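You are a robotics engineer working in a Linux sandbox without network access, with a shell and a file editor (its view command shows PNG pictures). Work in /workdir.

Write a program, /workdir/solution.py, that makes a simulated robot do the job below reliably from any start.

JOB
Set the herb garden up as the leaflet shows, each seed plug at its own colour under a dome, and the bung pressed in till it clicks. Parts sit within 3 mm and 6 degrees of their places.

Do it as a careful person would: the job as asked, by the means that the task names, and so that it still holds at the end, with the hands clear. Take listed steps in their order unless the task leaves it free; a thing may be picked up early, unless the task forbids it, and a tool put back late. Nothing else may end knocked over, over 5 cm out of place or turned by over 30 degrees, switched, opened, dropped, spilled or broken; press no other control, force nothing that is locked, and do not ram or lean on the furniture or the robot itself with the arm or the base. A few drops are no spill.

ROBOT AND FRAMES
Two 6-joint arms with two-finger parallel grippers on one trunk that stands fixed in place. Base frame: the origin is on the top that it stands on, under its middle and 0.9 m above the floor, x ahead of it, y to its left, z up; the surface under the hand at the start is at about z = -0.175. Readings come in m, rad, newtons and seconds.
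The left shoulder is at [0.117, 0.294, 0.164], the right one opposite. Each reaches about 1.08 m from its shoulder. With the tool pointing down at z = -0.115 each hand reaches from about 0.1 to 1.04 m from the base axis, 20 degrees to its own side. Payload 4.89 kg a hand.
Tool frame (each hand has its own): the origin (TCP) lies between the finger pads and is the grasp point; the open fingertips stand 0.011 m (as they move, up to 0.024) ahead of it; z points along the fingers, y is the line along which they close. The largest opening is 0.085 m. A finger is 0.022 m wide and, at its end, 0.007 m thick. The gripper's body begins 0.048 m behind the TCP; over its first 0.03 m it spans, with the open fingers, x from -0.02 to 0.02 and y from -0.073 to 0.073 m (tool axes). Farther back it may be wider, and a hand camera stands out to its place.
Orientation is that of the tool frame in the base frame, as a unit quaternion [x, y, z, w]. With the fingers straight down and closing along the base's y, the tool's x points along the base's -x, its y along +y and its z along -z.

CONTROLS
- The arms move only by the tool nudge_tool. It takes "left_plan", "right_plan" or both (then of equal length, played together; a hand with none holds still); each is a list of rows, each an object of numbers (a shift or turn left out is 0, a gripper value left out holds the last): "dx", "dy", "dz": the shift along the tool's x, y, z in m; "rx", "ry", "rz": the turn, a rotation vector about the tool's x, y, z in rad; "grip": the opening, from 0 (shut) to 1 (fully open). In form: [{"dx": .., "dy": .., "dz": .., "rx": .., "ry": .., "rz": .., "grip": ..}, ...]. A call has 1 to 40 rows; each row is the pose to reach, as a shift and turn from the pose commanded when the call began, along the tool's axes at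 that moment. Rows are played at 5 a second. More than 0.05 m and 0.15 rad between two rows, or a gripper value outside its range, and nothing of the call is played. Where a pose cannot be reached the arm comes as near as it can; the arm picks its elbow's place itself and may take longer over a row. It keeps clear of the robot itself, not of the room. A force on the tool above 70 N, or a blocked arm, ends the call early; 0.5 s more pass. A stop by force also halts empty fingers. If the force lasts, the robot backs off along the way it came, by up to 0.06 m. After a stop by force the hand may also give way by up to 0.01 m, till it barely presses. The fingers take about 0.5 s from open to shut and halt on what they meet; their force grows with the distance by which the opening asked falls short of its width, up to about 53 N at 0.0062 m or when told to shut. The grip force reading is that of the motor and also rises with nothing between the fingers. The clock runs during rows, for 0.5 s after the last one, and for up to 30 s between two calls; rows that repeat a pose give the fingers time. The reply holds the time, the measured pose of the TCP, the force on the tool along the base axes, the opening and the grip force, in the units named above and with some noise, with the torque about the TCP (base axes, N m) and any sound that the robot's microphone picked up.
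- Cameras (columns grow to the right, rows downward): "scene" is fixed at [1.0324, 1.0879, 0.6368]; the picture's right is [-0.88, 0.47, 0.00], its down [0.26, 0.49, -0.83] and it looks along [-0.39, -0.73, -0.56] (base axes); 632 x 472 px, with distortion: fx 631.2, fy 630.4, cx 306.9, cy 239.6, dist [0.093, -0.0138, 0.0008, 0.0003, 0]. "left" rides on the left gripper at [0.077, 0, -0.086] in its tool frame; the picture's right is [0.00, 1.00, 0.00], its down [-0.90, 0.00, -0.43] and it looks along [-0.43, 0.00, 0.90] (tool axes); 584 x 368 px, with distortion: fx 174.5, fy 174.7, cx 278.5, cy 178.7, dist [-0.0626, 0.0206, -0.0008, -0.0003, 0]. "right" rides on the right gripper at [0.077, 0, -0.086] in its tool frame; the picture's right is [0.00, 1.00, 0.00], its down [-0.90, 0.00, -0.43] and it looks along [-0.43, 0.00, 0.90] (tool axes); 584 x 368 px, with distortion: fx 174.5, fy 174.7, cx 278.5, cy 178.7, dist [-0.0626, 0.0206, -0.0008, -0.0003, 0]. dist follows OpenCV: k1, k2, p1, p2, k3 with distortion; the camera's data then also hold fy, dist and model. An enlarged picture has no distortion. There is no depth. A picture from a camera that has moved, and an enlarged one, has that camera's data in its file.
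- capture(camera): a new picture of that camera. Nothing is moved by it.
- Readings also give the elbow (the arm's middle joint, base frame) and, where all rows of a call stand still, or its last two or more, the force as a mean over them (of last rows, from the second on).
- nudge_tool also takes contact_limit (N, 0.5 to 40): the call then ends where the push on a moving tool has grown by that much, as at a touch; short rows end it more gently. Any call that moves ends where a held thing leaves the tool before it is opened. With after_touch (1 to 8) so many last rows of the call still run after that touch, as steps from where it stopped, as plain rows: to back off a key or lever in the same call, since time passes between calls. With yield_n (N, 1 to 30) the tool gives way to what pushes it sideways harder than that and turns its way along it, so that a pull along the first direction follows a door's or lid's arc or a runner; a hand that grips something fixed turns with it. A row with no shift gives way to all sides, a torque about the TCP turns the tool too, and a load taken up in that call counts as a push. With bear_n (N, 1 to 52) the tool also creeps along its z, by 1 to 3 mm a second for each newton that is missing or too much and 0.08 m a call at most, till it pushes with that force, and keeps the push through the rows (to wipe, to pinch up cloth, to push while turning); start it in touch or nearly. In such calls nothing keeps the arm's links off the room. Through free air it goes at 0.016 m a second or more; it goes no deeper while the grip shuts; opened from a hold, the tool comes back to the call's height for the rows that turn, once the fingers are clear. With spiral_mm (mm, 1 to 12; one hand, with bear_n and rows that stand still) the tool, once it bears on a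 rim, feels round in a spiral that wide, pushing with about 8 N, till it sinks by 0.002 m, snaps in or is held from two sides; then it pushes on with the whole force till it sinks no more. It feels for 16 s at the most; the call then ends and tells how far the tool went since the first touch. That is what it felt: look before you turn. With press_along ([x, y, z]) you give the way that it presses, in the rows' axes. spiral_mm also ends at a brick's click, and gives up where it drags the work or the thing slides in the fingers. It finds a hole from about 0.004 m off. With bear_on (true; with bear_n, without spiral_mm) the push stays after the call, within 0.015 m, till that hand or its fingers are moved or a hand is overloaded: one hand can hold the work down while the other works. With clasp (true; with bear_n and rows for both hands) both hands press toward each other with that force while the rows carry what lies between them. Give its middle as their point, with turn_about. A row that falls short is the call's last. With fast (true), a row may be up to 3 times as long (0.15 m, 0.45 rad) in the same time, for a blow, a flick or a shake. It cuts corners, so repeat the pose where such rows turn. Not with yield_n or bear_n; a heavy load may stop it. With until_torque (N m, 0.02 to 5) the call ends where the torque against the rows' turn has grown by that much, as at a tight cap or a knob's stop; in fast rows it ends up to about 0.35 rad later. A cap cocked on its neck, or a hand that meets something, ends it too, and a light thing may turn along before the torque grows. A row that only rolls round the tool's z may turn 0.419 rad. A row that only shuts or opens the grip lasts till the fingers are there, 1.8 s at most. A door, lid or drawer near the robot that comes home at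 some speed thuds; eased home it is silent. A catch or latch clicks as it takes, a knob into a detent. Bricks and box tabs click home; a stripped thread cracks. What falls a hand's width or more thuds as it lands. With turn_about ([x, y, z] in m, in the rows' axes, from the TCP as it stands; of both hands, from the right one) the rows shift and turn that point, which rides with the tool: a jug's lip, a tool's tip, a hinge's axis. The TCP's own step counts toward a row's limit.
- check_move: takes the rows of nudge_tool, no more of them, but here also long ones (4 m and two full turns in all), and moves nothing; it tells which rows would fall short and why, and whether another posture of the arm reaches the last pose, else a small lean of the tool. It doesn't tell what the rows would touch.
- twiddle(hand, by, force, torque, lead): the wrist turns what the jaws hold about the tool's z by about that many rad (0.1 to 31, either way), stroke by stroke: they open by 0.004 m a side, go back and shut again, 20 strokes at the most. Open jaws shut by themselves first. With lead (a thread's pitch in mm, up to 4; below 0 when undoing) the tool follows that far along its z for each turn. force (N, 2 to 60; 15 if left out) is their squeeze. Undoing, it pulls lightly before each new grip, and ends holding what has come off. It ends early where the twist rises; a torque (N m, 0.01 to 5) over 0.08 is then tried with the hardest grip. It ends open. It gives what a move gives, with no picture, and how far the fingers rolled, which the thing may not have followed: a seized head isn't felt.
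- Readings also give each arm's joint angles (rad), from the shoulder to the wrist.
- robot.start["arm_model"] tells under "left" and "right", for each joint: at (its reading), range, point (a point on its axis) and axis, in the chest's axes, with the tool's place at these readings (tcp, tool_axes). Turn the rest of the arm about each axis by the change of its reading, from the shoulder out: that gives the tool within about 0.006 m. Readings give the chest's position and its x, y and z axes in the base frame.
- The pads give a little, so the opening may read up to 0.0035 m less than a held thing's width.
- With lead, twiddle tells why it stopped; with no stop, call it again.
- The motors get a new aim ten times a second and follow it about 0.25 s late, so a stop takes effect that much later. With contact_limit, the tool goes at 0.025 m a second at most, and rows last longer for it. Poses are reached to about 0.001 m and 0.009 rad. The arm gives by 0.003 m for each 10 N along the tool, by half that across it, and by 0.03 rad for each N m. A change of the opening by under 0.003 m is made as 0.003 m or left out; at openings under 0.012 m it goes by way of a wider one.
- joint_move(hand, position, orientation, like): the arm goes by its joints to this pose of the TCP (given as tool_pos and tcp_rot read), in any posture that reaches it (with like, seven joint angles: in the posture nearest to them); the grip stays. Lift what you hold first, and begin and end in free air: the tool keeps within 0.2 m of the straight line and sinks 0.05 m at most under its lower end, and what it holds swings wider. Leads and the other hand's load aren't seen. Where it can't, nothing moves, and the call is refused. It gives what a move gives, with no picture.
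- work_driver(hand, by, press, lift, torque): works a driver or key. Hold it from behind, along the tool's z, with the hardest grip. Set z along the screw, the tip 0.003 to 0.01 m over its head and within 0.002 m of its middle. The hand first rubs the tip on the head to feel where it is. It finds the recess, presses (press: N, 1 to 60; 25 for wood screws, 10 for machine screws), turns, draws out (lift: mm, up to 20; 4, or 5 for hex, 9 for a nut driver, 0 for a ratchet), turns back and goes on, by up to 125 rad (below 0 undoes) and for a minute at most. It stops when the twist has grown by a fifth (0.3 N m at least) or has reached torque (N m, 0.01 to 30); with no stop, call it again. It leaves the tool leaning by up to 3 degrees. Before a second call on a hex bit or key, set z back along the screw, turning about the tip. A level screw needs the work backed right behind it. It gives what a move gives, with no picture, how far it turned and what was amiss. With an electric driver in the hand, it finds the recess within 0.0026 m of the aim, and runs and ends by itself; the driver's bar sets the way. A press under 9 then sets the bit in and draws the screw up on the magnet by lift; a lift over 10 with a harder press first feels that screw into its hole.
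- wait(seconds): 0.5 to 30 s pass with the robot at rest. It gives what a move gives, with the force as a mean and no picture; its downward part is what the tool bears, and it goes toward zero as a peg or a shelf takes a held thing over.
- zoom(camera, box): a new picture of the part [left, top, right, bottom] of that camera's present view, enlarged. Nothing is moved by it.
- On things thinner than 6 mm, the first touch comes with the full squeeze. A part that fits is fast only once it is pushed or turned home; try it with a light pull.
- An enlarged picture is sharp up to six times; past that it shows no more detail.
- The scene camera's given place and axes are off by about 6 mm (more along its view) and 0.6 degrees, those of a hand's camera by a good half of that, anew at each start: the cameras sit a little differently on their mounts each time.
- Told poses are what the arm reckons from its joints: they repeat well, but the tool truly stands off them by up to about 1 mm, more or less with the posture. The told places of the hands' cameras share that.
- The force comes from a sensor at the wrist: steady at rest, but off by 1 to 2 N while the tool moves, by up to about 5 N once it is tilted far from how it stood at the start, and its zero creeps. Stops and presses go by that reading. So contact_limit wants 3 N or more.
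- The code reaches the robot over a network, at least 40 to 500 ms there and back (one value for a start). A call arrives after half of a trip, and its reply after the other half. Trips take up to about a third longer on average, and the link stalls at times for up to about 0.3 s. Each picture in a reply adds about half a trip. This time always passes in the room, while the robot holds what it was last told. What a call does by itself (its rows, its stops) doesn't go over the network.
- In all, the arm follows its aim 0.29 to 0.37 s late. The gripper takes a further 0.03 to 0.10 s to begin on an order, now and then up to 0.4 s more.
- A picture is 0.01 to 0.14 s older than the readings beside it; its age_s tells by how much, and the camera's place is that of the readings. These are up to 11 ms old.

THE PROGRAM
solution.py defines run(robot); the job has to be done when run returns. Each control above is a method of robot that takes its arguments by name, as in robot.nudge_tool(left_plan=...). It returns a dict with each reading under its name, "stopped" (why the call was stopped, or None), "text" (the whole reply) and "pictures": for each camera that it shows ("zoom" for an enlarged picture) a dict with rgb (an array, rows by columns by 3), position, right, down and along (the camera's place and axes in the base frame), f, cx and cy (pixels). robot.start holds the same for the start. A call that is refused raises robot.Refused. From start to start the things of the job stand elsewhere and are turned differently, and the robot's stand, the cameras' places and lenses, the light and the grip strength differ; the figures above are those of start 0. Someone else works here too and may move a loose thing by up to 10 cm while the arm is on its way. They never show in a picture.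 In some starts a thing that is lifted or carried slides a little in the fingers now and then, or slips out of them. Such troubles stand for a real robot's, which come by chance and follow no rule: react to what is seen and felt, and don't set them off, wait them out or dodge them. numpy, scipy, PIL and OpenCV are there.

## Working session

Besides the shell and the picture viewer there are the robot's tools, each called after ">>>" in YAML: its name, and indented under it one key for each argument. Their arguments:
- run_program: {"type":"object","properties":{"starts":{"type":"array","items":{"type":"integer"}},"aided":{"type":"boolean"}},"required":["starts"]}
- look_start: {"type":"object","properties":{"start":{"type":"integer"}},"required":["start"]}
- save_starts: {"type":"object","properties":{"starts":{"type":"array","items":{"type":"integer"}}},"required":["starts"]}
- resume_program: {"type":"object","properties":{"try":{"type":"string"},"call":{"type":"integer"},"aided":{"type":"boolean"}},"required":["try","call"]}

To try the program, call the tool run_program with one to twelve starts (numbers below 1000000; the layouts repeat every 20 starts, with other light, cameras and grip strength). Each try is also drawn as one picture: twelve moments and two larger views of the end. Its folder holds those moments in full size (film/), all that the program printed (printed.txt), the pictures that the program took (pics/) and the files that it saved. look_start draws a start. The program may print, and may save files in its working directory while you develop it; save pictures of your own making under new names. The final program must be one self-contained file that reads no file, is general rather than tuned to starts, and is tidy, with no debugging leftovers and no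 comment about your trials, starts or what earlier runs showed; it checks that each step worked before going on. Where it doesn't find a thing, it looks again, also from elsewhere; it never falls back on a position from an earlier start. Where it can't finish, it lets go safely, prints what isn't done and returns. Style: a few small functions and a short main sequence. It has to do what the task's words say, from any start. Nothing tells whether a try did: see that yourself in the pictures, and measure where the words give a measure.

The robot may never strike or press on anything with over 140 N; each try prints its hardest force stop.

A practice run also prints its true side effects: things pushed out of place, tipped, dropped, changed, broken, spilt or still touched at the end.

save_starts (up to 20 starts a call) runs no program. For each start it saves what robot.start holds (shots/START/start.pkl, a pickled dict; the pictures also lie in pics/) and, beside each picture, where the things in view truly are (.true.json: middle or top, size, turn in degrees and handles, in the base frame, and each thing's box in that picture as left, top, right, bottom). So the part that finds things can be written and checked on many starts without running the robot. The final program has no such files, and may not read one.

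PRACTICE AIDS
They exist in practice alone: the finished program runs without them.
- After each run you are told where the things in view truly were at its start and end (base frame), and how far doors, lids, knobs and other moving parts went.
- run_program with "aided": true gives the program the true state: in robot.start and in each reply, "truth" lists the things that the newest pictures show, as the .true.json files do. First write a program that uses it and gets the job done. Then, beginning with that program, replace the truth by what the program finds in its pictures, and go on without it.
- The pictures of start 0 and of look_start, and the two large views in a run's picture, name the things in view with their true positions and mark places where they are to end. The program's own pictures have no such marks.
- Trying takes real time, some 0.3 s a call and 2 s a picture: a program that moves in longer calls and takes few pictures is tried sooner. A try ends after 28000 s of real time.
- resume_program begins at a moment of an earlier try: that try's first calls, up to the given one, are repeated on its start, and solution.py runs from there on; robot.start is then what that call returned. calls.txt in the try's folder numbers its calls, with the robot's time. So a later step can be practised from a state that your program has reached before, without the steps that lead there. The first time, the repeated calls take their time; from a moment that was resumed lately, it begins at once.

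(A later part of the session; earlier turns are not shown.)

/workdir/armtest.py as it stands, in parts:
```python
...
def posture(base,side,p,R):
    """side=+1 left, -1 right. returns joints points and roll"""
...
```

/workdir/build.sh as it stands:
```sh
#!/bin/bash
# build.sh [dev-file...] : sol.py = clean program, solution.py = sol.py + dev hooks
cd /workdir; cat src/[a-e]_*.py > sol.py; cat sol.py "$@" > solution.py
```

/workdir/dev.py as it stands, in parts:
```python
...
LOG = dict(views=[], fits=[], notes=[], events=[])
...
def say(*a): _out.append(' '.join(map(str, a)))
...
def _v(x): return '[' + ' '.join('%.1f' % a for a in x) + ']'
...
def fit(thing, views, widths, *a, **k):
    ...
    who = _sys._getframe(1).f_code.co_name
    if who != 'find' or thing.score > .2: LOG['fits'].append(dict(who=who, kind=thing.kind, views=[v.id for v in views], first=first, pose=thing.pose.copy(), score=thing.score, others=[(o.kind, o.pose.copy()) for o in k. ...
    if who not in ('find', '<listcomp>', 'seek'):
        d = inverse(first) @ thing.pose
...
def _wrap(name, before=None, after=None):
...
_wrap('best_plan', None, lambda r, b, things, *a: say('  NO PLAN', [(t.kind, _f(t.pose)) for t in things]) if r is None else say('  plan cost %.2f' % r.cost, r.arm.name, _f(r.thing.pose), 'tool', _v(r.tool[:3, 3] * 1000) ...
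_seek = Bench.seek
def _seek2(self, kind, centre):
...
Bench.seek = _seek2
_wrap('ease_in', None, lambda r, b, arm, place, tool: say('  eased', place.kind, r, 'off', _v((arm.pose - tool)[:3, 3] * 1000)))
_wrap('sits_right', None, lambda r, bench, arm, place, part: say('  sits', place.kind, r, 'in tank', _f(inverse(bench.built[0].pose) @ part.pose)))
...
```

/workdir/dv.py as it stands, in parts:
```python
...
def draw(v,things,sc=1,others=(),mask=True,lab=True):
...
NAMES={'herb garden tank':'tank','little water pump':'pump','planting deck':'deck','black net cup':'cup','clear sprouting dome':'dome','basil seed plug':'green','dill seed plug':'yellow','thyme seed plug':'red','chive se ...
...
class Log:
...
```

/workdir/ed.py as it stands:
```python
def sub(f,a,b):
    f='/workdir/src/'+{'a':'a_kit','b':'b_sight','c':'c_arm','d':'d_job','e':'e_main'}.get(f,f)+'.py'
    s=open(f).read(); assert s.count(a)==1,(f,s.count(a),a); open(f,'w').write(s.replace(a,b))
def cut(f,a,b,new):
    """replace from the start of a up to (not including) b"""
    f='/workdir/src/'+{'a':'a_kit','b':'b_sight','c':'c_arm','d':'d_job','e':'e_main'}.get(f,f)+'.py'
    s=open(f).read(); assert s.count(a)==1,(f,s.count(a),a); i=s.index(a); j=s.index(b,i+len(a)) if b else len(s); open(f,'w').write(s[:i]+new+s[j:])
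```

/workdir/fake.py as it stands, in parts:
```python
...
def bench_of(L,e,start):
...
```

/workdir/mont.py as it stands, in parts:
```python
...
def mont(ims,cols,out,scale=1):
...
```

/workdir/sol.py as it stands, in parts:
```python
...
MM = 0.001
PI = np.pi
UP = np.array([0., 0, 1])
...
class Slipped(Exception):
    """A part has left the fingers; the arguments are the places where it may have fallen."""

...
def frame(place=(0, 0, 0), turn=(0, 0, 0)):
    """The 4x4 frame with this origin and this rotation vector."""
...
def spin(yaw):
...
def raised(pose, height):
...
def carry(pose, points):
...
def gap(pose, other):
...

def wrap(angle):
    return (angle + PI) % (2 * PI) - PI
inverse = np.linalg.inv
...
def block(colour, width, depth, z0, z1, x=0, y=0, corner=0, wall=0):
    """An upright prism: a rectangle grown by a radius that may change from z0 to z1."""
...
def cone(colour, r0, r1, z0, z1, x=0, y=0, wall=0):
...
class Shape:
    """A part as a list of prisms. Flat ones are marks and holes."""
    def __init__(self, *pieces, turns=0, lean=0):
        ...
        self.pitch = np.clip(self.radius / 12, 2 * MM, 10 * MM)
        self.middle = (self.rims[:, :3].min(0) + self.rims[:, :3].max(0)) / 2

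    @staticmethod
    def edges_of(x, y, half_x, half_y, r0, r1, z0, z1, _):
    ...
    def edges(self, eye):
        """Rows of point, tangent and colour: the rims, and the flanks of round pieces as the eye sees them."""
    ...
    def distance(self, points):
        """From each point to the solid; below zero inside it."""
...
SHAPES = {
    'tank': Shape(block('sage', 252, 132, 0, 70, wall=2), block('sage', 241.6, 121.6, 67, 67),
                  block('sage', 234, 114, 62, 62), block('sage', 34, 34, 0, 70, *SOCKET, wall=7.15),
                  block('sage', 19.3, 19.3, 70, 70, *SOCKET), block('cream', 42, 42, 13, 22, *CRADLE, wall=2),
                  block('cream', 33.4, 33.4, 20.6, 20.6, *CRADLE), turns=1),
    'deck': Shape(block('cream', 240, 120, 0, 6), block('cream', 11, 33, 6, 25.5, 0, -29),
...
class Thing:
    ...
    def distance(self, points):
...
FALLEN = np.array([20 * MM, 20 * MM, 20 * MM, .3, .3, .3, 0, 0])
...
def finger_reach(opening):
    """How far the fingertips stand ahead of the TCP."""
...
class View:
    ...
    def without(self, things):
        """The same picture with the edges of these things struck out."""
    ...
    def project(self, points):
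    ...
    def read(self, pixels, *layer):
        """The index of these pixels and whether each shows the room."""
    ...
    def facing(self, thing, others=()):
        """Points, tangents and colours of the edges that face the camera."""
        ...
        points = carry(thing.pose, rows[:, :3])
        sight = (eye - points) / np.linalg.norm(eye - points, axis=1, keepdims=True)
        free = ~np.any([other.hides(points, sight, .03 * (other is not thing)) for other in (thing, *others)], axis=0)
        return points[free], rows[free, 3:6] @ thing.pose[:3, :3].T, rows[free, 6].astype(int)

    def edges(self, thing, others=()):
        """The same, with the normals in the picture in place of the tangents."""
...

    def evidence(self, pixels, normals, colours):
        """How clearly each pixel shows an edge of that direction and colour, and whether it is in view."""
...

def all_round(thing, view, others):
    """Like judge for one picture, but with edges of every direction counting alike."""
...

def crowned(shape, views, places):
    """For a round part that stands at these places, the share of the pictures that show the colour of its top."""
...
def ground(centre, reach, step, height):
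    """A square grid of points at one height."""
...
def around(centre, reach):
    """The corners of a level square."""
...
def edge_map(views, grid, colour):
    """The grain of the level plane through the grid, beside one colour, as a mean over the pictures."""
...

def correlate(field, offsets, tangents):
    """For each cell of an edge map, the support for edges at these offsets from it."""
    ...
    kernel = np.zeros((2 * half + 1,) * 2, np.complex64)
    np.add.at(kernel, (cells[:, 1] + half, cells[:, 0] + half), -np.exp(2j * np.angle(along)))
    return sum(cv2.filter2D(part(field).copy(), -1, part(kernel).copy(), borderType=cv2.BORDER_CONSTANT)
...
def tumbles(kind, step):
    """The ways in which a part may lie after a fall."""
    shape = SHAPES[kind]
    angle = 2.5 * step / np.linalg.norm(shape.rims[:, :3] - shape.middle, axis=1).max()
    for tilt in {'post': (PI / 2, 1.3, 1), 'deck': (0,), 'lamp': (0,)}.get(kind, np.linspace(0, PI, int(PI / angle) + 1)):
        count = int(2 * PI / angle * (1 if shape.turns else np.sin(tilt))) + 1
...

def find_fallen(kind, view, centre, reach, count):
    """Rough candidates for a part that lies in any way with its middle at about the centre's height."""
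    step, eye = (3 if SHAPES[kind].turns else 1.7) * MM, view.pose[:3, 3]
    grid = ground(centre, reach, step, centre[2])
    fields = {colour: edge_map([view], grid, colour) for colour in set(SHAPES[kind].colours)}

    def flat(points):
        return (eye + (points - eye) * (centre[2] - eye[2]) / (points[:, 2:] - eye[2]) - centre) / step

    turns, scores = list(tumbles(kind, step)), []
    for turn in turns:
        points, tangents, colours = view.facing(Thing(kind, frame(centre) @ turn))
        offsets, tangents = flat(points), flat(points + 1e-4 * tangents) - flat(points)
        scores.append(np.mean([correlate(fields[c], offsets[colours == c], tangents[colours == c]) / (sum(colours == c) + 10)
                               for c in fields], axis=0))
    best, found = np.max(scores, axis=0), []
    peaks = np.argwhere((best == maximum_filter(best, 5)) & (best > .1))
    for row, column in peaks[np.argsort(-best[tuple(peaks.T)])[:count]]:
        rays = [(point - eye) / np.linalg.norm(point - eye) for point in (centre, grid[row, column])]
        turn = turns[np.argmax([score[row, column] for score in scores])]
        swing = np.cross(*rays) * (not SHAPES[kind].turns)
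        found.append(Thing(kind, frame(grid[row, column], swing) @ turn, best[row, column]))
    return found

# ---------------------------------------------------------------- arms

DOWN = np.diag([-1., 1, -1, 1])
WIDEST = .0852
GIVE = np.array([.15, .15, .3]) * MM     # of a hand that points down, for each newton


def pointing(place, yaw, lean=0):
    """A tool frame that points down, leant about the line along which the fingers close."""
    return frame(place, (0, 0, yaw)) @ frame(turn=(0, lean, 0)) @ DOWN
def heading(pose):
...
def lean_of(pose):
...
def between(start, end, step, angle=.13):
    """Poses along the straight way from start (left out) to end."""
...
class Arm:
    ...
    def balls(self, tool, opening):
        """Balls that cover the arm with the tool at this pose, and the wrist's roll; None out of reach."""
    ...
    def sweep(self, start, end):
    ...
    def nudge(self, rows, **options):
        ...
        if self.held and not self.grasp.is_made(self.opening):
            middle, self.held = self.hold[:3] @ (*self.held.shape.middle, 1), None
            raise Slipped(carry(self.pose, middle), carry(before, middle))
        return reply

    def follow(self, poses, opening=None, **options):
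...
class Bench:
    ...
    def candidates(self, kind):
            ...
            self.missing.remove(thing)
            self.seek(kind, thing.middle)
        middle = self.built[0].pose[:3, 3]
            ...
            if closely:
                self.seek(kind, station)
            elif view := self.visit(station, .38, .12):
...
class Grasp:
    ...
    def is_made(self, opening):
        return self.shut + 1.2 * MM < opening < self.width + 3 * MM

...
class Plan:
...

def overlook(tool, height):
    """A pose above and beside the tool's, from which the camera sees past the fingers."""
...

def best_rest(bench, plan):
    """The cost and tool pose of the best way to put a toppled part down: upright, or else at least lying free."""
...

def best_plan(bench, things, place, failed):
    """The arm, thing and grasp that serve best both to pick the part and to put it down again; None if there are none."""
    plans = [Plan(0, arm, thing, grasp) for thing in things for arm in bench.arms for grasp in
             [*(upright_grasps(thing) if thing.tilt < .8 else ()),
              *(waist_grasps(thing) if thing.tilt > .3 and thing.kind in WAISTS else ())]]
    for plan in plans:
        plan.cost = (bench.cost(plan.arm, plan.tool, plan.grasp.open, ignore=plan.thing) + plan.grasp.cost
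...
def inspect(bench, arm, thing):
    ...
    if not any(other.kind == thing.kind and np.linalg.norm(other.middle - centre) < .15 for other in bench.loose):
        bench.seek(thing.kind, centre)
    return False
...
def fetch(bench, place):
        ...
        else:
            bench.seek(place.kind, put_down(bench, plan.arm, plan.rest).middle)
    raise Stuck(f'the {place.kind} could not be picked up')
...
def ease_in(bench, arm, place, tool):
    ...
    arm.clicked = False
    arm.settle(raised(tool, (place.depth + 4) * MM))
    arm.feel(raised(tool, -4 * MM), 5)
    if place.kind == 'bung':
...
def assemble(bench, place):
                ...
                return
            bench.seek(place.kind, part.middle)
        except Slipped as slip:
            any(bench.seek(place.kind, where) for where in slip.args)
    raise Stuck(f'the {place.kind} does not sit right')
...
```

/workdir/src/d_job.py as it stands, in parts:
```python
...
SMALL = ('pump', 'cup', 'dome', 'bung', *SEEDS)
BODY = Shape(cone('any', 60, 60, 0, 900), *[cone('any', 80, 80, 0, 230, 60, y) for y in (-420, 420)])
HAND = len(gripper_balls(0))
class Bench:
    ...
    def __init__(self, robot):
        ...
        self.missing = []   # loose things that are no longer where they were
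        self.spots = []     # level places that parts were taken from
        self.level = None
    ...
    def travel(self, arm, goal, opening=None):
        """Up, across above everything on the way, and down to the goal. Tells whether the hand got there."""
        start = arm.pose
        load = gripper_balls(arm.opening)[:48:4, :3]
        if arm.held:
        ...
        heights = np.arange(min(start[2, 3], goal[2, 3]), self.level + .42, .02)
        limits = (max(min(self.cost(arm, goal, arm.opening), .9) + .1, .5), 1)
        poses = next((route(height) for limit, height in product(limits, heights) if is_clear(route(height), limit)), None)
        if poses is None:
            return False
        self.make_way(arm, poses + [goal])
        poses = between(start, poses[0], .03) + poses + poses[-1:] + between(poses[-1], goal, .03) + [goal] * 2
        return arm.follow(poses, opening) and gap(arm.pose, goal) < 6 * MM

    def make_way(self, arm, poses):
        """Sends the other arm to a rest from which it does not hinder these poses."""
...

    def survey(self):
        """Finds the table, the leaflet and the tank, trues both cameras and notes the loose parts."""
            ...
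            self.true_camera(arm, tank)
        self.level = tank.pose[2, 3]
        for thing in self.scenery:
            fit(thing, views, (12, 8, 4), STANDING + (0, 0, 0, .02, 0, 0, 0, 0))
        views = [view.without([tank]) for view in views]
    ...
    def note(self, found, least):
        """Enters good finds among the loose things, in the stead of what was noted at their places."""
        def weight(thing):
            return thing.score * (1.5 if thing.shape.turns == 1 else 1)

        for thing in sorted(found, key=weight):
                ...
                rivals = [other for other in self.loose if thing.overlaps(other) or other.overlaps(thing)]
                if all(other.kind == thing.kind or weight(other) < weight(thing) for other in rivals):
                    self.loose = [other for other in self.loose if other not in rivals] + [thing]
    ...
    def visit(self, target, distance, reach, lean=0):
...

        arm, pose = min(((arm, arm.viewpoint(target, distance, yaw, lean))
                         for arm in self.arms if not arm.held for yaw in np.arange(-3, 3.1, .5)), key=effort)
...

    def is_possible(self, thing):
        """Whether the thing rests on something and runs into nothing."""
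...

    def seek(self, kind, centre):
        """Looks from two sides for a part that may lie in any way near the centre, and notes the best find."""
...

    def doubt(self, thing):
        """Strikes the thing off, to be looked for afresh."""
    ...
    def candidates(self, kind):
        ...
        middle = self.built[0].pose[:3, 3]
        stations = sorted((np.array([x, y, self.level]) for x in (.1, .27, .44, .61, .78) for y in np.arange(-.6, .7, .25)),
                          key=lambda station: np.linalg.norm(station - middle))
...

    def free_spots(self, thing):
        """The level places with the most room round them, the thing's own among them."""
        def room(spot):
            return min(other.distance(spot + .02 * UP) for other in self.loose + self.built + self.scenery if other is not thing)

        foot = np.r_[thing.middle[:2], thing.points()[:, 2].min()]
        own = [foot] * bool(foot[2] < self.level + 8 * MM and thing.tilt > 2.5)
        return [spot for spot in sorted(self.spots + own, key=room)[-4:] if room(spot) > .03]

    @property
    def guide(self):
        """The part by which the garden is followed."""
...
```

```bash
cd /workdir && python - <<'E'
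from ed import *
# --- sight
cut('b','def all_round(','def crowned(','''def all_round(thing, views, others):
    """Like judge, but with edges of every direction counting alike."""
    total = np.zeros(2)
    for view in views:
        points, normals, colours = view.edges(thing, others)
        evidence, seen = view.evidence(view.project(points), normals, colours)
        weights = seen / (((normals[:, None] / normals[seen]) ** 2).real > .7).sum(1).clip(4)
        total += np.array([weights @ evidence, weights.sum()]) * min(seen.sum() / (.3 * len(thing.shape.rims)), 1)
    return total[0] / (total[1] + .3 * len(views))


''')
cut('b','def find_fallen(',None,'''def find_fallen(kind, view, centre, reach, count):
    """Rough candidates for a part that lies in any way on the level of the centre."""
    shape, eye = SHAPES[kind], view.pose[:3, 3]
    step = (3 * MM if shape.turns else 1.7 * MM) * np.clip(reach / .1, .7, 1)
    middle = centre + min(shape.radius, .015) * UP
    grid = ground(middle, reach + shape.span, step, middle[2])
    fields = {colour: edge_map([view], grid, colour) for colour in set(shape.colours)}

    def flat(points):
        return eye + (points - eye) * (middle[2] - eye[2]) / (points[..., 2:] - eye[2])

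    def laid(turn, point):
        """The part turned so, resting on the level, with its middle on the line of sight to the point."""
        height = centre[2] - Thing(kind, turn).points()[:, 2].min()
        return Thing(kind, frame(eye + (point - eye) * (height - eye[2]) / (point[2] - eye[2])) @ turn)

    turns, scores = list(tumbles(kind, step)), []
    for turn in turns:
        points, tangents, colours = view.facing(laid(turn, middle))
        offsets, tangents = (flat(points) - middle) / step, flat(points + 1e-4 * tangents) - flat(points)
        scores.append(np.mean([correlate(field, offsets[colours == colour], tangents[colours == colour])
                               / (sum(colours == colour) + 10) for colour, field in fields.items()], axis=0))
    scores = np.array(scores) * (np.linalg.norm(grid - middle, axis=2) < reach * 1.2)
    found = []
    while len(found) < count and scores.max() > .1:
        turn, row, column = np.unravel_index(scores.argmax(), scores.shape)
        found.append(laid(turns[turn], grid[row, column]))
        alike = [other[:3, 2] @ turns[turn][:3, 2] > .8 and other[:3, 0] @ turns[turn][:3, 0] > shape.turns - .2
                 or reach > .1 for other in turns] if shape.turns == 1 else \\
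            [other[:3, 2] @ turns[turn][:3, 2] > .8 or reach > .1 for other in turns]
        scores[np.ix_(alike, abs(np.arange(len(grid)) - row) < 6, abs(np.arange(len(grid)) - column) < 6)] = 0
    return found
''')
sub('a','''        self.middle = (self.rims[:, :3].min(0) + self.rims[:, :3].max(0)) / 2
''','''        self.middle = (self.rims[:, :3].min(0) + self.rims[:, :3].max(0)) / 2
        self.span = np.linalg.norm(self.rims[:, :3] - self.middle, axis=1).max()
''')
sub('b','''    angle = 2.5 * step / np.linalg.norm(shape.rims[:, :3] - shape.middle, axis=1).max()
''','''    angle = 2.5 * max(step, 1.7 * MM) / shape.span
''')
sub('b','''        alike = [other[:3, 2] @ turns[turn][:3, 2] > .8 and other[:3, 0] @ turns[turn][:3, 0] > shape.turns - .2
                 or reach > .1 for other in turns] if shape.turns == 1 else \\
            [other[:3, 2] @ turns[turn][:3, 2] > .8 or reach > .1 for other in turns]
        scores[np.ix_(alike, abs(np.arange(len(grid)) - row) < 6, abs(np.arange(len(grid)) - column) < 6)] = 0
''','''        alike = axes @ axes[turn] > (.8 if reach < .1 else -2)
        scores[alike, max(row - 5, 0):row + 6, max(column - 5, 0):column + 6] = 0
''')
sub('b','''    found = []
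    while len(found)''','''    axes, found = np.array(turns)[:, :3, 0 if shape.turns == 1 else 2], []
    while len(found)''')
# --- bench
sub('d','''BODY = Shape(cone('any', 60, 60, 0, 900), *[cone('any', 80, 80, 0, 230, 60, y) for y in (-420, 420)])''',
'''BODY = Shape(cone('any', 60, 60, 0, 900), *[cone('any', 80, 80, 0, 230, 60, y) for y in (-420, 420)],
             block('any', 360, 3000, -900, -5))''')
sub('d','''+ .1, .5), 1)
''','''+ .1, .5), .7)
''')
cut('d','    def make_way(','    def survey(','''    def make_way(self, arm, poses, mutual=True):
        """Sends the other arm to a rest from which it does not hinder these poses."""
        other = self.other(arm)
        needed = np.vstack([posture[0] for posture in (arm.balls(pose, .085) for pose in poses) if posture] or [[9] * 4])
        rest, _ = max(other.rests, key=lambda rest: min(apart(needed, rest[1]), .08) - .01 * gap(rest[0], other.pose))
        if gap(other.pose, rest) > .02:
            top = raised(other.pose, max(rest[2, 3] - other.pose[2, 3], 0))
            route = between(other.pose, top, .035) + [top] + other.sweep(top, rest) + [rest]
            if mutual and any(gap(arm.pose, pose) < .02 for pose, _ in arm.rests):
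                self.make_way(other, route, False)
            other.follow(route)

''')
sub('d','''        start = arm.pose
        load =''','''        start = arm.pose
        load =''')
sub('d','''        self.make_way(arm, poses + [goal])
''','''        self.make_way(arm, poses + [goal])
        if gap(arm.pose, start) > .02:
            return self.travel(arm, goal, opening)
''')
sub('d','''                if all(other.kind == thing.kind or weight(other) < weight(thing) for other in rivals):''',
'''                if all((other.kind == thing.kind and other.tilt < .3) or weight(other) < weight(thing) for other in rivals):''')
sub('d','''        def weight(thing):
            return thing.score * (1.5 if thing.shape.turns == 1 else 1)
''','''        def weight(thing):
            return thing.score * (1.5 if thing.shape.turns == 1 or thing.tilt > .3 else 1)
''')
cut('d','        arm, pose = min(((arm, arm.viewpoint(','    def is_possible(','''        ways = [(arm, arm.viewpoint(target, distance, yaw, lean))
                for arm in self.arms if not arm.held for yaw in np.arange(-3, 3.1, .5)]
        for arm, pose in sorted(ways, key=effort)[:3]:
            if self.cost(arm, pose, arm.opening, .02) < .6 and self.travel(arm, pose):
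                return arm.look(around(target, reach))
        return None

    def stereo(self, target, distance, reach):
        """Pictures of the target from two sides, as far as they can be had."""
        return [view for lean in (.35, -.35) if (view := self.visit(target, distance, reach, lean))]

''')
cut('d','    def seek(','    def doubt(','''    def guesses(self, kind, views, centre, reach):
        """The poses in which a part that is not yet noted may lie near the centre, the likeliest first."""
        known, guide = self.built + self.loose, self.guide
        views = [view.without(known) for view in views]
        floors = [self.level + 3 * MM]
        if guide.distance(centre) < reach + .06:
            floors.append(guide.pose[2, 3] + (6 if guide.kind == 'deck' else 12) * MM)
        found = [thing for view, floor in product(views, floors)
                 for thing in find_fallen(kind, view, np.r_[centre[:2], floor], reach, 6)]
        for thing in found:
            fit(thing, views, (8, 5, 3, 1.5, 1, .6), FALLEN, self.built)
            thing.score = all_round(thing, views, known)
        return sorted(filter(self.is_possible, found), key=lambda thing: -thing.score)

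    def seek(self, kind, centre):
        """Looks for a part that may lie in any way near the centre: first widely, then closely. Notes what it finds."""
        centre = np.r_[centre[:2], self.level + .03]
        views = self.stereo(centre, .29, .15)
        self.recheck(views, centre)
        spots = []
        for rough in self.guesses(kind, views, centre, .16):
            if rough.score > .15 and len(spots) < 3 and all(np.linalg.norm(rough.middle - spot) > .035 for spot in spots):
                spots.append(spot := rough.middle)
                span = rough.shape.span
                views = self.stereo(spot, .18 + span, 1.3 * span + .015)
                for thing in self.guesses(kind, views, spot, span / 2 + .01)[:1]:
                    if thing.score > .42:
                        self.loose.append(thing)
                        return True
        return False

''')
sub('d','''for x in (.1, .27, .44, .61, .78) for y in np.arange(-.6, .7, .25)),''','''for x in (.1, .27, .44, .61, .78) for y in np.arange(-.5, .6, .25)),''')
sub('d','''        self.level = tank.pose[2, 3]
''','''        self.level = tank.pose[2, 3]
        self.spots = [carry(tank.pose @ spin(k * PI / 4), (.2, 0, 0)) for k in range(8)]
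''')
sub('d','''        self.spots = []     # level places that parts were taken from''','''        self.spots = []     # level places where a part may be put down''')
cut('d','    def free_spots(','    @property\n    def guide','''    def free_spots(self, thing):
        """Level places near the thing with much room round them."""
        def room(spot):
            return min(other.distance(spot + .02 * UP) for other in self.loose + self.built + self.scenery if other is not thing)

        spots = sorted(self.spots, key=lambda spot: min(room(spot), .11) - .1 * np.linalg.norm(spot - thing.middle))
        return [spot for spot in spots[-4:] if room(spot) > .03]

''')
# --- grasps
sub('e','''        return self.shut + 1.2 * MM < opening''','''        return max(self.shut + 1.2 * MM, self.width - 5.5 * MM) < opening''')
sub('e','''def overlook(''','''def end_grasps(thing):
    """Grasps on both ends of a part that lies too close to something to be taken by its waist."""
    length, axis = 2 * thing.shape.middle[2], thing.pose[:3, 2]
    for turn, lean in product((PI / 2, -PI / 2), (0, .3, -.3)):
        tool = pointing(thing.middle, np.arctan2(axis[1], axis[0]) + turn, lean) @ frame((0, 0, 5 * MM - finger_reach(length)))
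        yield Grasp(inverse(thing.pose) @ tool, length, length - 6 * MM, .8, False)


def grasps(thing):
    if thing.tilt < .8:
        yield from upright_grasps(thing)
    if thing.tilt > .3 and thing.kind in WAISTS:
        yield from waist_grasps(thing)
    if abs(thing.tilt - PI / 2) < .35 and not thing.shape.turns:
        yield from end_grasps(thing)


def overlook(''')
sub('e','''    plans = [Plan(0, arm, thing, grasp) for thing in things for arm in bench.arms for grasp in
             [*(upright_grasps(thing) if thing.tilt < .8 else ()),
              *(waist_grasps(thing) if thing.tilt > .3 and thing.kind in WAISTS else ())]]
''','''    plans = [Plan(0, arm, thing, grasp) for thing in things for arm in bench.arms for grasp in grasps(thing)]
''')
cut('e','def best_rest(','def best_plan(','''def righting_cost(bench, arm, part, opening):
    """The cost of leaning over the top of a lying part, as a hand must that is to stand it up."""
    yaw = np.arctan2(part.pose[1, 2], part.pose[0, 2])
    return min(bench.cost(arm, pointing(part.middle + .02 * UP, yaw + turn, lean), opening, .02, part)
               for turn, lean in ((0, .8), (PI, -.8)))


def best_rest(bench, plan):
    """The cost and tool pose of the best way to put a toppled part down: upright, or else at least lying free."""
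    thing, arm, lean = plan.thing, plan.arm, lean_of(plan.tool)
    axis = (spin(-heading(plan.tool)) @ thing.pose)[:3, 2]
    leans = {tilt: lean + wrap(tilt - np.arctan2(axis[0], axis[2])) for tilt in (0, PI / 2, -PI / 2)}
    if abs(axis[1]) > .7:
        leans = {PI / 2: 0}
    ways = [(9, None)]
    for tilt in [tilt for tilt in leans if LEANS[0] - .05 < leans[tilt] < LEANS[-1] + .05]:
        for spot, yaw in product(bench.free_spots(thing), np.arange(8) * PI / 4):
            tool = pointing((0, 0, 0), yaw, leans[tilt])
            part = Thing(thing.kind, tool @ inverse(plan.grasp.tool))
            tool[:3, 3] = spot - (*part.middle[:2], part.points()[:, 2].min())
            cost = way_cost(bench, arm, tool, .09, plan.grasp, thing) + .1 * gap(tool, plan.tool)
            if tilt and cost < min(way[0] for way in ways) - .8:
                cost += righting_cost(bench, arm, Thing(thing.kind, tool @ inverse(plan.grasp.tool)), plan.grasp.open, thing)
            ways.append((cost + .8 * bool(tilt) + .3 * abs(tool[1, 3] - arm.base[1]), tool))
    return min(ways, key=lambda way: way[0])


''')
sub('e','''def righting_cost(bench, arm, part, opening):''','''def righting_cost(bench, arm, part, opening, ignore):''')
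sub('e','''opening, .02, part)''','''opening, .02, ignore)''')
sub('e','''            if tilt and cost < min(way[0] for way in ways) - .8:
                cost += righting_cost(bench, arm, Thing(thing.kind, tool @ inverse(plan.grasp.tool)), plan.grasp.open, thing)
            ways.append((cost + .8 * bool(tilt) + .3 * abs(tool[1, 3] - arm.base[1]), tool))
''','''            if tilt:
                part.pose = tool @ inverse(plan.grasp.tool)
                cost += .8 + min(righting_cost(bench, arm, part, plan.grasp.open, thing), 1)
            ways.append((cost + .3 * abs(tool[1, 3] - arm.base[1]), tool))
''')
sub('e','''    arm.settle(raised(tool, (place.depth + 4) * MM))
    arm.feel(''','''    above = raised(tool, (place.depth + 4) * MM)
    if arm.feel(above, 8, 5 * MM):
        return False
    arm.settle(above)
    arm.feel(''')
E
./build.sh; sed -n '/def travel/,/def make_way/p' src/d_job.py
```

```text
    def travel(self, arm, goal, opening=None):
        """Up, across above everything on the way, and down to the goal. Tells whether the hand got there."""
        start = arm.pose
        load = gripper_balls(arm.opening)[:48:4, :3]
        if arm.held:
            load = np.vstack([load, carry(arm.hold, arm.held.shape.rims[::2, :3])])

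        def route(height):
            ends = [raised(pose, max(height - pose[2, 3], 0)) for pose in (start, goal)]
            return ends[:1] + arm.sweep(*ends)

        def is_clear(poses, limit):
            points = np.vstack([carry(pose, load) for pose in poses])
            return (points[:, 2].min() > self.level + .072
                    and all(thing.distance(points).min() > .022 for thing in self.loose + self.built)
                    and all(self.cost(arm, pose, arm.opening) < limit for pose in poses[1:]))

        heights = np.arange(min(start[2, 3], goal[2, 3]), self.level + .42, .02)
        limits = (max(min(self.cost(arm, goal, arm.opening), .9) + .1, .5), .7)
        poses = next((route(height) for limit, height in product(limits, heights) if is_clear(route(height), limit)), None)
        if poses is None:
            return False
        self.make_way(arm, poses + [goal])
        if gap(arm.pose, start) > .02:
            return self.travel(arm, goal, opening)
        poses = between(start, poses[0], .03) + poses + poses[-1:] + between(poses[-1], goal, .03) + [goal] * 2
        return arm.follow(poses, opening) and gap(arm.pose, goal) < 6 * MM

    def make_way(self, arm, poses, mutual=True):
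```

```bash
cd /workdir && python - <<'E'
from ed import *
cut('d','    def guesses(','    def doubt(','''    def guesses(self, last, views, reach):
        """The poses in which a thing may lie near its last one, the likeliest first."""
        known, guide = self.built + self.loose, self.guide
        views = [view.without(known) for view in views]
        floors = [self.level + 3 * MM]
        if guide.distance(np.r_[last.middle[:2], guide.middle[2]]) < reach + .04:
            floors.append(guide.pose[2, 3] + (6 if guide.kind == 'deck' else 12) * MM)
        found = [thing for view, floor in product(views, floors)
                 for thing in find_fallen(last.kind, view, np.r_[last.middle[:2], floor], reach, 6)]
        for thing in found + [last] * bool(views):
            fit(thing, views, (8, 5, 3, 1.5, 1, .6), FALLEN, self.built)
            thing.score = all_round(thing, views, known)
        return sorted(filter(self.is_possible, found + [last] * bool(views)), key=lambda thing: -thing.score)

    def seek(self, last):
        """Looks for a thing that may now lie in any way near its last pose: first widely, then closely."""
        centre, span, spots = np.r_[last.middle[:2], self.level + .03], last.shape.span, []
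        views = self.stereo(centre, .29, .15)
        self.recheck(views, centre)
        for rough in self.guesses(copy(last), views, .16):
            if rough.score > .15 and len(spots) < 3 and all(np.linalg.norm(rough.middle - spot) > .035 for spot in spots):
                spots.append(rough.middle)
                views = self.stereo(rough.middle, .18 + span, 1.3 * span + .015)
                for thing in self.guesses(rough, views, span / 2 + .01)[:1]:
                    if thing.score > .42:
                        self.loose.append(thing)
                        return True
        return False

''')
sub('d','self.seek(kind, thing.middle)','self.seek(thing)')
sub('d','self.seek(kind, station)','self.seek(Thing(kind, frame(station)))')
sub('e','bench.seek(thing.kind, centre)','bench.seek(thing)')
sub('e','bench.seek(place.kind, put_down(bench, plan.arm, plan.rest).middle)','bench.seek(put_down(bench, plan.arm, plan.rest))')
sub('e','bench.seek(place.kind, part.middle)','bench.seek(part)')
sub('e','any(bench.seek(place.kind, where) for where in slip.args)','any(map(bench.seek, slip.args))')
sub('c','''            middle, self.held = self.hold[:3] @ (*self.held.shape.middle, 1), None
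            raise Slipped(carry(self.pose, middle), carry(before, middle))
''','''            kind, self.held = self.held.kind, None
            raise Slipped(Thing(kind, self.pose @ self.hold), Thing(kind, before @ self.hold))
''')
sub('a','the arguments are the places where it may have fallen.','the arguments are the poses from which it may have fallen.')
sub('b',"{'post': (PI / 2, 1.3, 1),","{'post': (PI / 2, 1.3, 1, 0),")
s=open('dev.py').read()
i=s.index('_seek = Bench.seek'); j=s.index("_wrap('ease_in'")
s=s[:i]+'''_guesses = Bench.guesses
def _guesses2(self, last, views, reach):
    e = dict(kind=last.kind, last=last.pose.copy(), centre=last.middle, reach=reach, views=[v.id for v in views], built=[(t.kind, t.pose.copy()) for t in self.built], loose=[(t.kind, t.pose.copy()) for t in self.loose], level=self.level)
    LOG['events'].append(e); r = _guesses(self, last, views, reach); e['found'] = [(t.pose.copy(), t.score) for t in r]
    say('  SEEK' if reach > .15 else '    CLOSE', len(LOG['events']) - 1, last.kind, e['views'], ' | '.join('%s t%.0f %.2f' % (_v(t.middle * 1000), np.degrees(t.tilt), t.score) for t in r[:2])); return r
Bench.guesses = _guesses2
'''+s[j:]
s=s.replace("if who not in ('find', '<listcomp>', 'seek'):","if who not in ('find', '<listcomp>', 'guesses'):").replace("if who != 'find' or thing.score > .2:","if who not in ('find', 'guesses') or thing.score > .3:")
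open('dev.py','w').write(s)
s=open('sm.py').read().replace("SEEK|","SEEK|CLOSE|"); open('sm.py','w').write(s)
E
./build.sh; cat > bm.py <<'E'
from fake import *
import sys
def run1(r,n,verbose=True):
    L=LOGS.setdefault(r,None) or Log(r); LOGS[r]=L
    e=L.L['events'][n]; b=bench_of(L,e,int(r.split('start')[1])); views=[L.view(i) for i in e['views']]
    last=Thing(e['kind'],e['last'].copy() if 'last' in e else frame(e['centre']))
    t0=time.process_time(); g=b.guesses(last,views,e.get('reach',.16)); dt=time.process_time()-t0
    T=[t for t in (L.V[e['views'][0]]['truth'] or []) if NAMES.get(t['name'])==e['kind']]
    def err(t):
        if not T: return ''
        x=min(T,key=lambda x:np.linalg.norm(x['centre']-t.middle)); return ' e%.0f/%d'%(1000*np.linalg.norm(x['centre']-t.middle),x['tilt'])
    if verbose: print(r[-6:],n,e['kind'],'%.0fs'%dt,' | '.join('%.2f t%.0f%s'%(t.score,np.degrees(t.tilt),err(t) or ' '+str((t.middle*1000).round())) for t in g[:4]),flush=True)
    return b,views,g
LOGS={}
if __name__=='__main__':
    for n in sys.argv[2:]: run1(sys.argv[1],int(n))
E
export OMP_NUM_THREADS=1; (python bm.py 016_start1 0 1 32 37 40 42 45 49 64 75 > v/o1.txt &  python bm.py 016_start3 0 2 3 6 14 16 19 20 23 28 36 37 > v/o2.txt; wait); cat v/o1.txt v/o2.txt
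```

```text
start1 0 pump 17s 0.38 t21 e6/90 | 0.37 t30 e4/90 | 0.33 t29 e8/90 | 0.28 t39 e5/90
start1 1 pump 17s 0.23 t85 e8/90 | 0.22 t161 e116/90 | 0.22 t92 e204/90 | 0.20 t168 e248/90
start1 32 deck 10s 0.04 t3 e94/2 | 0.04 t4 e84/2 | 0.03 t2 e10/2 | 0.03 t4 e58/2
start1 37 cup 20s 0.14 t93 e75/0 | 0.13 t92 e90/0 | 0.13 t102 e84/0 | 0.10 t64 e45/0
start1 40 cup 20s 0.15 t86 e28/75 | 0.12 t85 e22/0 | 0.12 t86 e25/75 | 0.08 t74 e101/75
start1 42 cup 11s 0.26 t4 e12/75 | 0.08 t75 e77/75 | 0.03 t68 e126/75 | 0.01 t76 e93/75
start1 45 green 17s 0.20 t25 e84/86 | 0.13 t28 e108/86 | 0.12 t8 e100/86 | 0.09 t17 e93/86
start1 49 green 33s 0.20 t96 e5/86 | 0.11 t51 e21/86 | 0.09 t20 e21/86 | 0.06 t105 e143/86
start1 64 yellow 32s 0.48 t85 e1/86 | 0.17 t14 e36/86 | 0.17 t146 e166/86 | 0.15 t152 e26/86
start1 75 bung 6s 0.01 t21 [ 727. -140. -164.] | 0.00 t179 [ 730. -139. -166.] | 0.00 t167 [ 731. -140. -164.]
start3 0 pump 18s 0.25 t171 e131/0 | 0.15 t99 e117/0 | 0.15 t102 e127/0 | 0.14 t93 e125/0
start3 2 cup 10s 0.22 t27 e14/0 | 0.06 t74 e43/0 | 0.02 t76 e38/0 | 0.02 t71 e21/0
start3 3 cup 11s 0.16 t6 e17/75 | 0.12 t69 e115/75 | 0.12 t72 e105/75 | 0.12 t69 e116/75
start3 6 cup 21s 0.22 t81 e43/75 | 0.17 t72 e47/75 | 0.11 t75 e61/75 | 0.06 t39 e41/0
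start3 14 yellow 17s 0.24 t177 e100/86 | 0.19 t14 e108/86 | 0.17 t5 e161/86 | 0.16 t26 e171/86
start3 16 purple 34s 0.16 t34 e15/86 | 0.16 t167 e216/86 | 0.15 t36 e173/86 | 0.13 t17 e160/86
start3 19 blue 18s 0.12 t18 e20/86 | 0.10 t30 e27/86
start3 20 blue 17s 0.12 t31 e15/86 | 0.10 t27 e27/86 | 0.10 t44 e13/86 | 0.10 t34 e19/86
start3 23 blue 34s 0.13 t24 e25/86 | 0.11 t89 e2/86 | 0.07 t164 e11/86 | 0.05 t16 e190/86
start3 28 dome 18s 0.28 t177 [ 482.   18. -113.] | 0.25 t99 [ 333.   51. -137.] | 0.22 t161 [474.  27. -86.] | 0.20 t151 [ 496.  114. -155.]
start3 36 dome 10s 0.17 t86 e138/180 | 0.15 t87 e142/180 | 0.11 t89 e144/180 | 0.08 t94 e135/180
start3 37 bung 9s 0.21 t161 [ 798. -351. -158.] | 0.17 t150 [ 801. -353. -160.] | 0.05 t84 [ 791. -332. -158.] | 0.02 t167 [ 798. -350. -164.]
```

```bash
cd /workdir && cat > bv.py <<'E'
from bm import *
import sol
def show(cases,sc=2.5):
    ims=[]
    for r,n in cases:
        b,views,g=run1(r,n); e=LOGS[r].L['events'][n]
        T=[t for t in (LOGS[r].V[e['views'][0]]['truth'] or []) if NAMES.get(t['name'])==e['kind']]
        T=[t for t in T if t['tilt']>10] or T
        c=np.array(min(T,key=lambda t:np.linalg.norm(t['centre']-e['centre']))['centre']) if T else g[0].middle
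        for v in views:
            im=draw(v,g[:1],sc,b.built,False)
            for t in b.loose:
                for u in v.project(v.edges(t)[0]):
                    if abs(u).max()<3000: cv2.circle(im,tuple(np.int32((u+.5)*sc)),1,(0,255,0),-1)
            u=np.int32(v.project(c)*sc); im=np.pad(im,((200,200),(200,200),(0,0))); u=np.clip(u,0,np.array(im.shape[1::-1])-400); ims.append(im[u[1]:u[1]+400,u[0]:u[0]+400])
    mont(ims,4,'v/a.png',1)
if __name__=='__main__': show([(a.split(':')[0],int(a.split(':')[1])) for a in sys.argv[1:]])
E
python - <<'E'
s=open('bm.py').read()
s=s.replace("    last=Thing(","    if 'last' not in e and b.loose and b.loose[-1].kind==e['kind'] and (r[-1],n) not in [('1',0),('1',1),('1',40),('3',6),('3',20)]: b.loose.pop()\n    last=Thing(")
open('bm.py','w').write(s)
E
python bv.py 016_start1:0 016_start1:40 016_start3:6 016_start3:20
```

```text
start1 0 pump 17s 0.38 t21 e6/90 | 0.37 t30 e4/90 | 0.33 t29 e8/90 | 0.28 t39 e5/90
start1 40 cup 21s 0.15 t86 e28/75 | 0.12 t85 e22/0 | 0.12 t86 e25/75 | 0.08 t74 e101/75
start3 6 cup 21s 0.22 t81 e43/75 | 0.17 t72 e47/75 | 0.11 t75 e61/75 | 0.06 t39 e41/0
start3 20 blue 18s 0.12 t31 e15/86 | 0.10 t27 e27/86 | 0.10 t44 e13/86 | 0.10 t34 e19/86
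```

View /workdir/v/a.png

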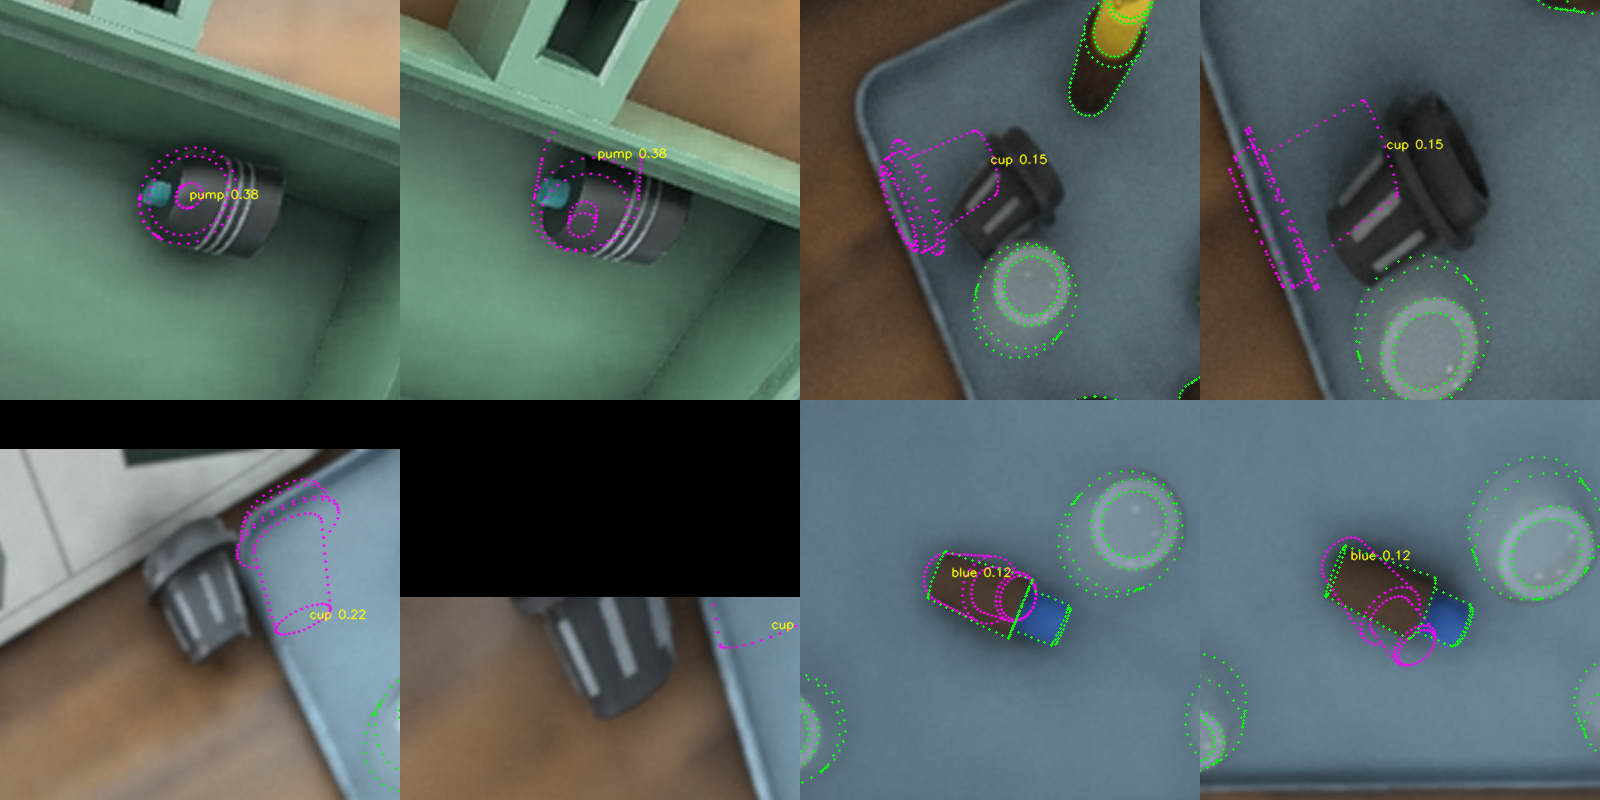

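```bash
cd /workdir && python - <<'E'
from ed import *
sub('b','''    def evidence(self,''','''    def telling(self, thing, others=()):
        """Points, tangents, colours and weights of edges; the outline counts most, and all directions count alike."""
        points, tangents, colours = self.facing(thing, others)
        sight = unit(points - self.pose[:3, 3])
        aside = unit(np.cross(sight, tangents))
        depths = np.linspace(-1, 1, 21)[:, None, None] * thing.shape.span * sight
        outer = np.any([thing.distance(points + side * aside + depths).min(0) > 0 for side in (-MM, MM)], axis=0)
        weights = np.where(outer, 1, .3)
        weights /= (abs(aside @ aside.T) > .92) @ weights + 3
        return points, tangents, colours, weights

    def evidence(self,''')
sub('a','''def wrap(angle):''','''def unit(vectors):
    return vectors / (np.linalg.norm(vectors, axis=-1, keepdims=True) + 1e-12)


def wrap(angle):''')
sub('b','''        sight = (eye - points) / np.linalg.norm(eye - points, axis=1, keepdims=True)
''','''        sight = unit(eye - points)
''')
cut('b','    def edges(self, thing, others=()):','    def telling(','''    def normals(self, points, tangents):
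        along = self.project(points + 1e-4 * tangents) - self.project(points)
        return np.exp(1j * np.arctan2(along[:, 0], -along[:, 1]))

    def edges(self, thing, others=()):
        """The same, with the normals in the picture in place of the tangents."""
        points, tangents, colours = self.facing(thing, others)
        return points, self.normals(points, tangents), colours

''')
cut('b','def all_round(','def crowned(','''def all_round(thing, views, others):
    """Like judge, but less easily taken in by clutter."""
    total = np.zeros(2)
    for view in views:
        points, tangents, colours, weights = view.telling(thing, others)
        total += np.array(view.evidence(view.project(points), view.normals(points, tangents), colours)) @ weights
    return total[0] / (total[1] + .4 * len(views))


''')
sub('b','''def correlate(field, offsets, tangents):''','''def correlate(field, offsets, tangents, weights=1):''')
sub('b','''-np.exp(2j * np.angle(along)))''','''-weights * np.exp(2j * np.angle(along)))''')
sub('b','''        points, tangents, colours = view.facing(laid(turn, middle))
''','''        points, tangents, colours, weights = view.telling(laid(turn, middle))
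''')
sub('b','''        scores.append(np.mean([correlate(field, offsets[colours == colour], tangents[colours == colour])
                               / (sum(colours == colour) + 10) for colour, field in fields.items()], axis=0))
''','''        scores.append(sum(correlate(field, *(rows[colours == colour] for rows in (offsets, tangents, weights)))
                          for colour, field in fields.items()) / (weights.sum() + .4))
''')
sub('b','''    step = (3 * MM if shape.turns else 1.7 * MM) * np.clip(reach / .1, .7, 1)
''','''    step = 3 * MM if shape.turns else np.clip(reach / 70, 1.2 * MM, 2.2 * MM)
''')
sub('b','''    angle = 2.5 * max(step, 1.7 * MM) / shape.span
''','''    angle = 3 * max(step, 1.7 * MM) / shape.span
''')
E
./build.sh; export OMP_NUM_THREADS=1; (python bm.py 016_start1 0 1 32 37 40 42 45 49 64 75 > v/o1.txt &  python bm.py 016_start3 0 2 3 6 14 16 19 23 28 36 37 > v/o2.txt; wait); cat v/o1.txt v/o2.txt
```

```text
start1 0 pump 7s 0.47 t159 e9/90 | 0.40 t155 e6/90 | 0.26 t145 e198/90 | 0.25 t135 e7/90
start1 1 pump 8s 0.43 t160 e8/90 | 0.32 t151 e110/90 | 0.31 t146 e2/90 | 0.23 t152 e197/90
start1 32 deck 10s 0.88 t2 e1/2 | 0.88 t2 e1/2 | 0.88 t2 e1/2 | 0.88 t2 e1/2
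start1 37 cup 10s 0.46 t47 e2/45 | 0.41 t115 e3/45 | 0.14 t162 e61/45 | 0.11 t13 e29/0
start1 40 cup 11s 0.43 t130 e6/75 | 0.39 t136 e2/75 | 0.32 t146 e83/75 | 0.19 t163 e7/0
start1 42 cup 6s 0.42 t131 e6/75 | 0.30 t152 e8/75 | 0.27 t4 e12/75 | 0.12 t47 e33/75
start1 45 green 6s 0.32 t164 e84/86 | 0.13 t160 e14/86 | 0.08 t169 e27/86
start1 49 green 11s 0.53 t87 e1/86 | 0.39 t137 e19/86 | 0.30 t168 e10/86 | 0.29 t168 e27/86
start1 64 yellow 11s 0.26 t146 e170/86 | 0.25 t165 e132/86 | 0.23 t148 e122/86 | 0.17 t164 e157/86
start1 75 bung 3s 0.44 t19 [ 730. -139. -162.] | 0.35 t23 [ 731. -139. -165.]
start3 0 pump 8s 0.29 t10 e3/0 | 0.28 t9 e3/0 | 0.28 t17 e5/0 | 0.27 t165 e184/0
start3 2 cup 6s 0.60 t175 e10/6 | 0.59 t170 e6/6 | 0.55 t129 e19/0 | 0.46 t152 e28/6
start3 3 cup 7s 0.53 t77 e2/75 | 0.40 t154 e144/75 | 0.35 t137 e30/75 | 0.32 t158 e16/75
start3 6 cup 12s 0.42 t178 e7/75 | 0.30 t31 e21/75 | 0.24 t157 e51/0 | 0.19 t154 e150/75
start3 14 yellow 7s 0.52 t85 e2/86 | 0.40 t141 e21/86 | 0.36 t169 e17/86 | 0.36 t17 e17/86
start3 16 purple 13s 0.42 t175 e28/86 | 0.42 t114 e13/86 | 0.17 t166 e79/86 | 0.15 t156 e156/86
start3 19 blue 8s 0.36 t110 e8/86 | 0.34 t135 e18/86 | 0.25 t159 e11/86 | 0.23 t154 e22/86
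start3 23 blue 13s 0.40 t119 e1/86 | 0.39 t115 e9/86 | 0.28 t175 e27/86 | 0.18 t151 e98/86
start3 28 dome 9s 0.82 t162 [ 498.  112. -153.] | 0.81 t173 [ 498.  108. -154.] | 0.80 t173 [ 497.  108. -153.] | 0.79 t154 [ 502.  109. -150.]
start3 36 dome 6s 0.72 t170 e5/180 | 0.59 t25 e9/180 | 0.48 t132 e6/180 | 0.23 t168 e155/180
start3 37 bung 5s 0.01 t94 [ 805. -324. -159.]
```

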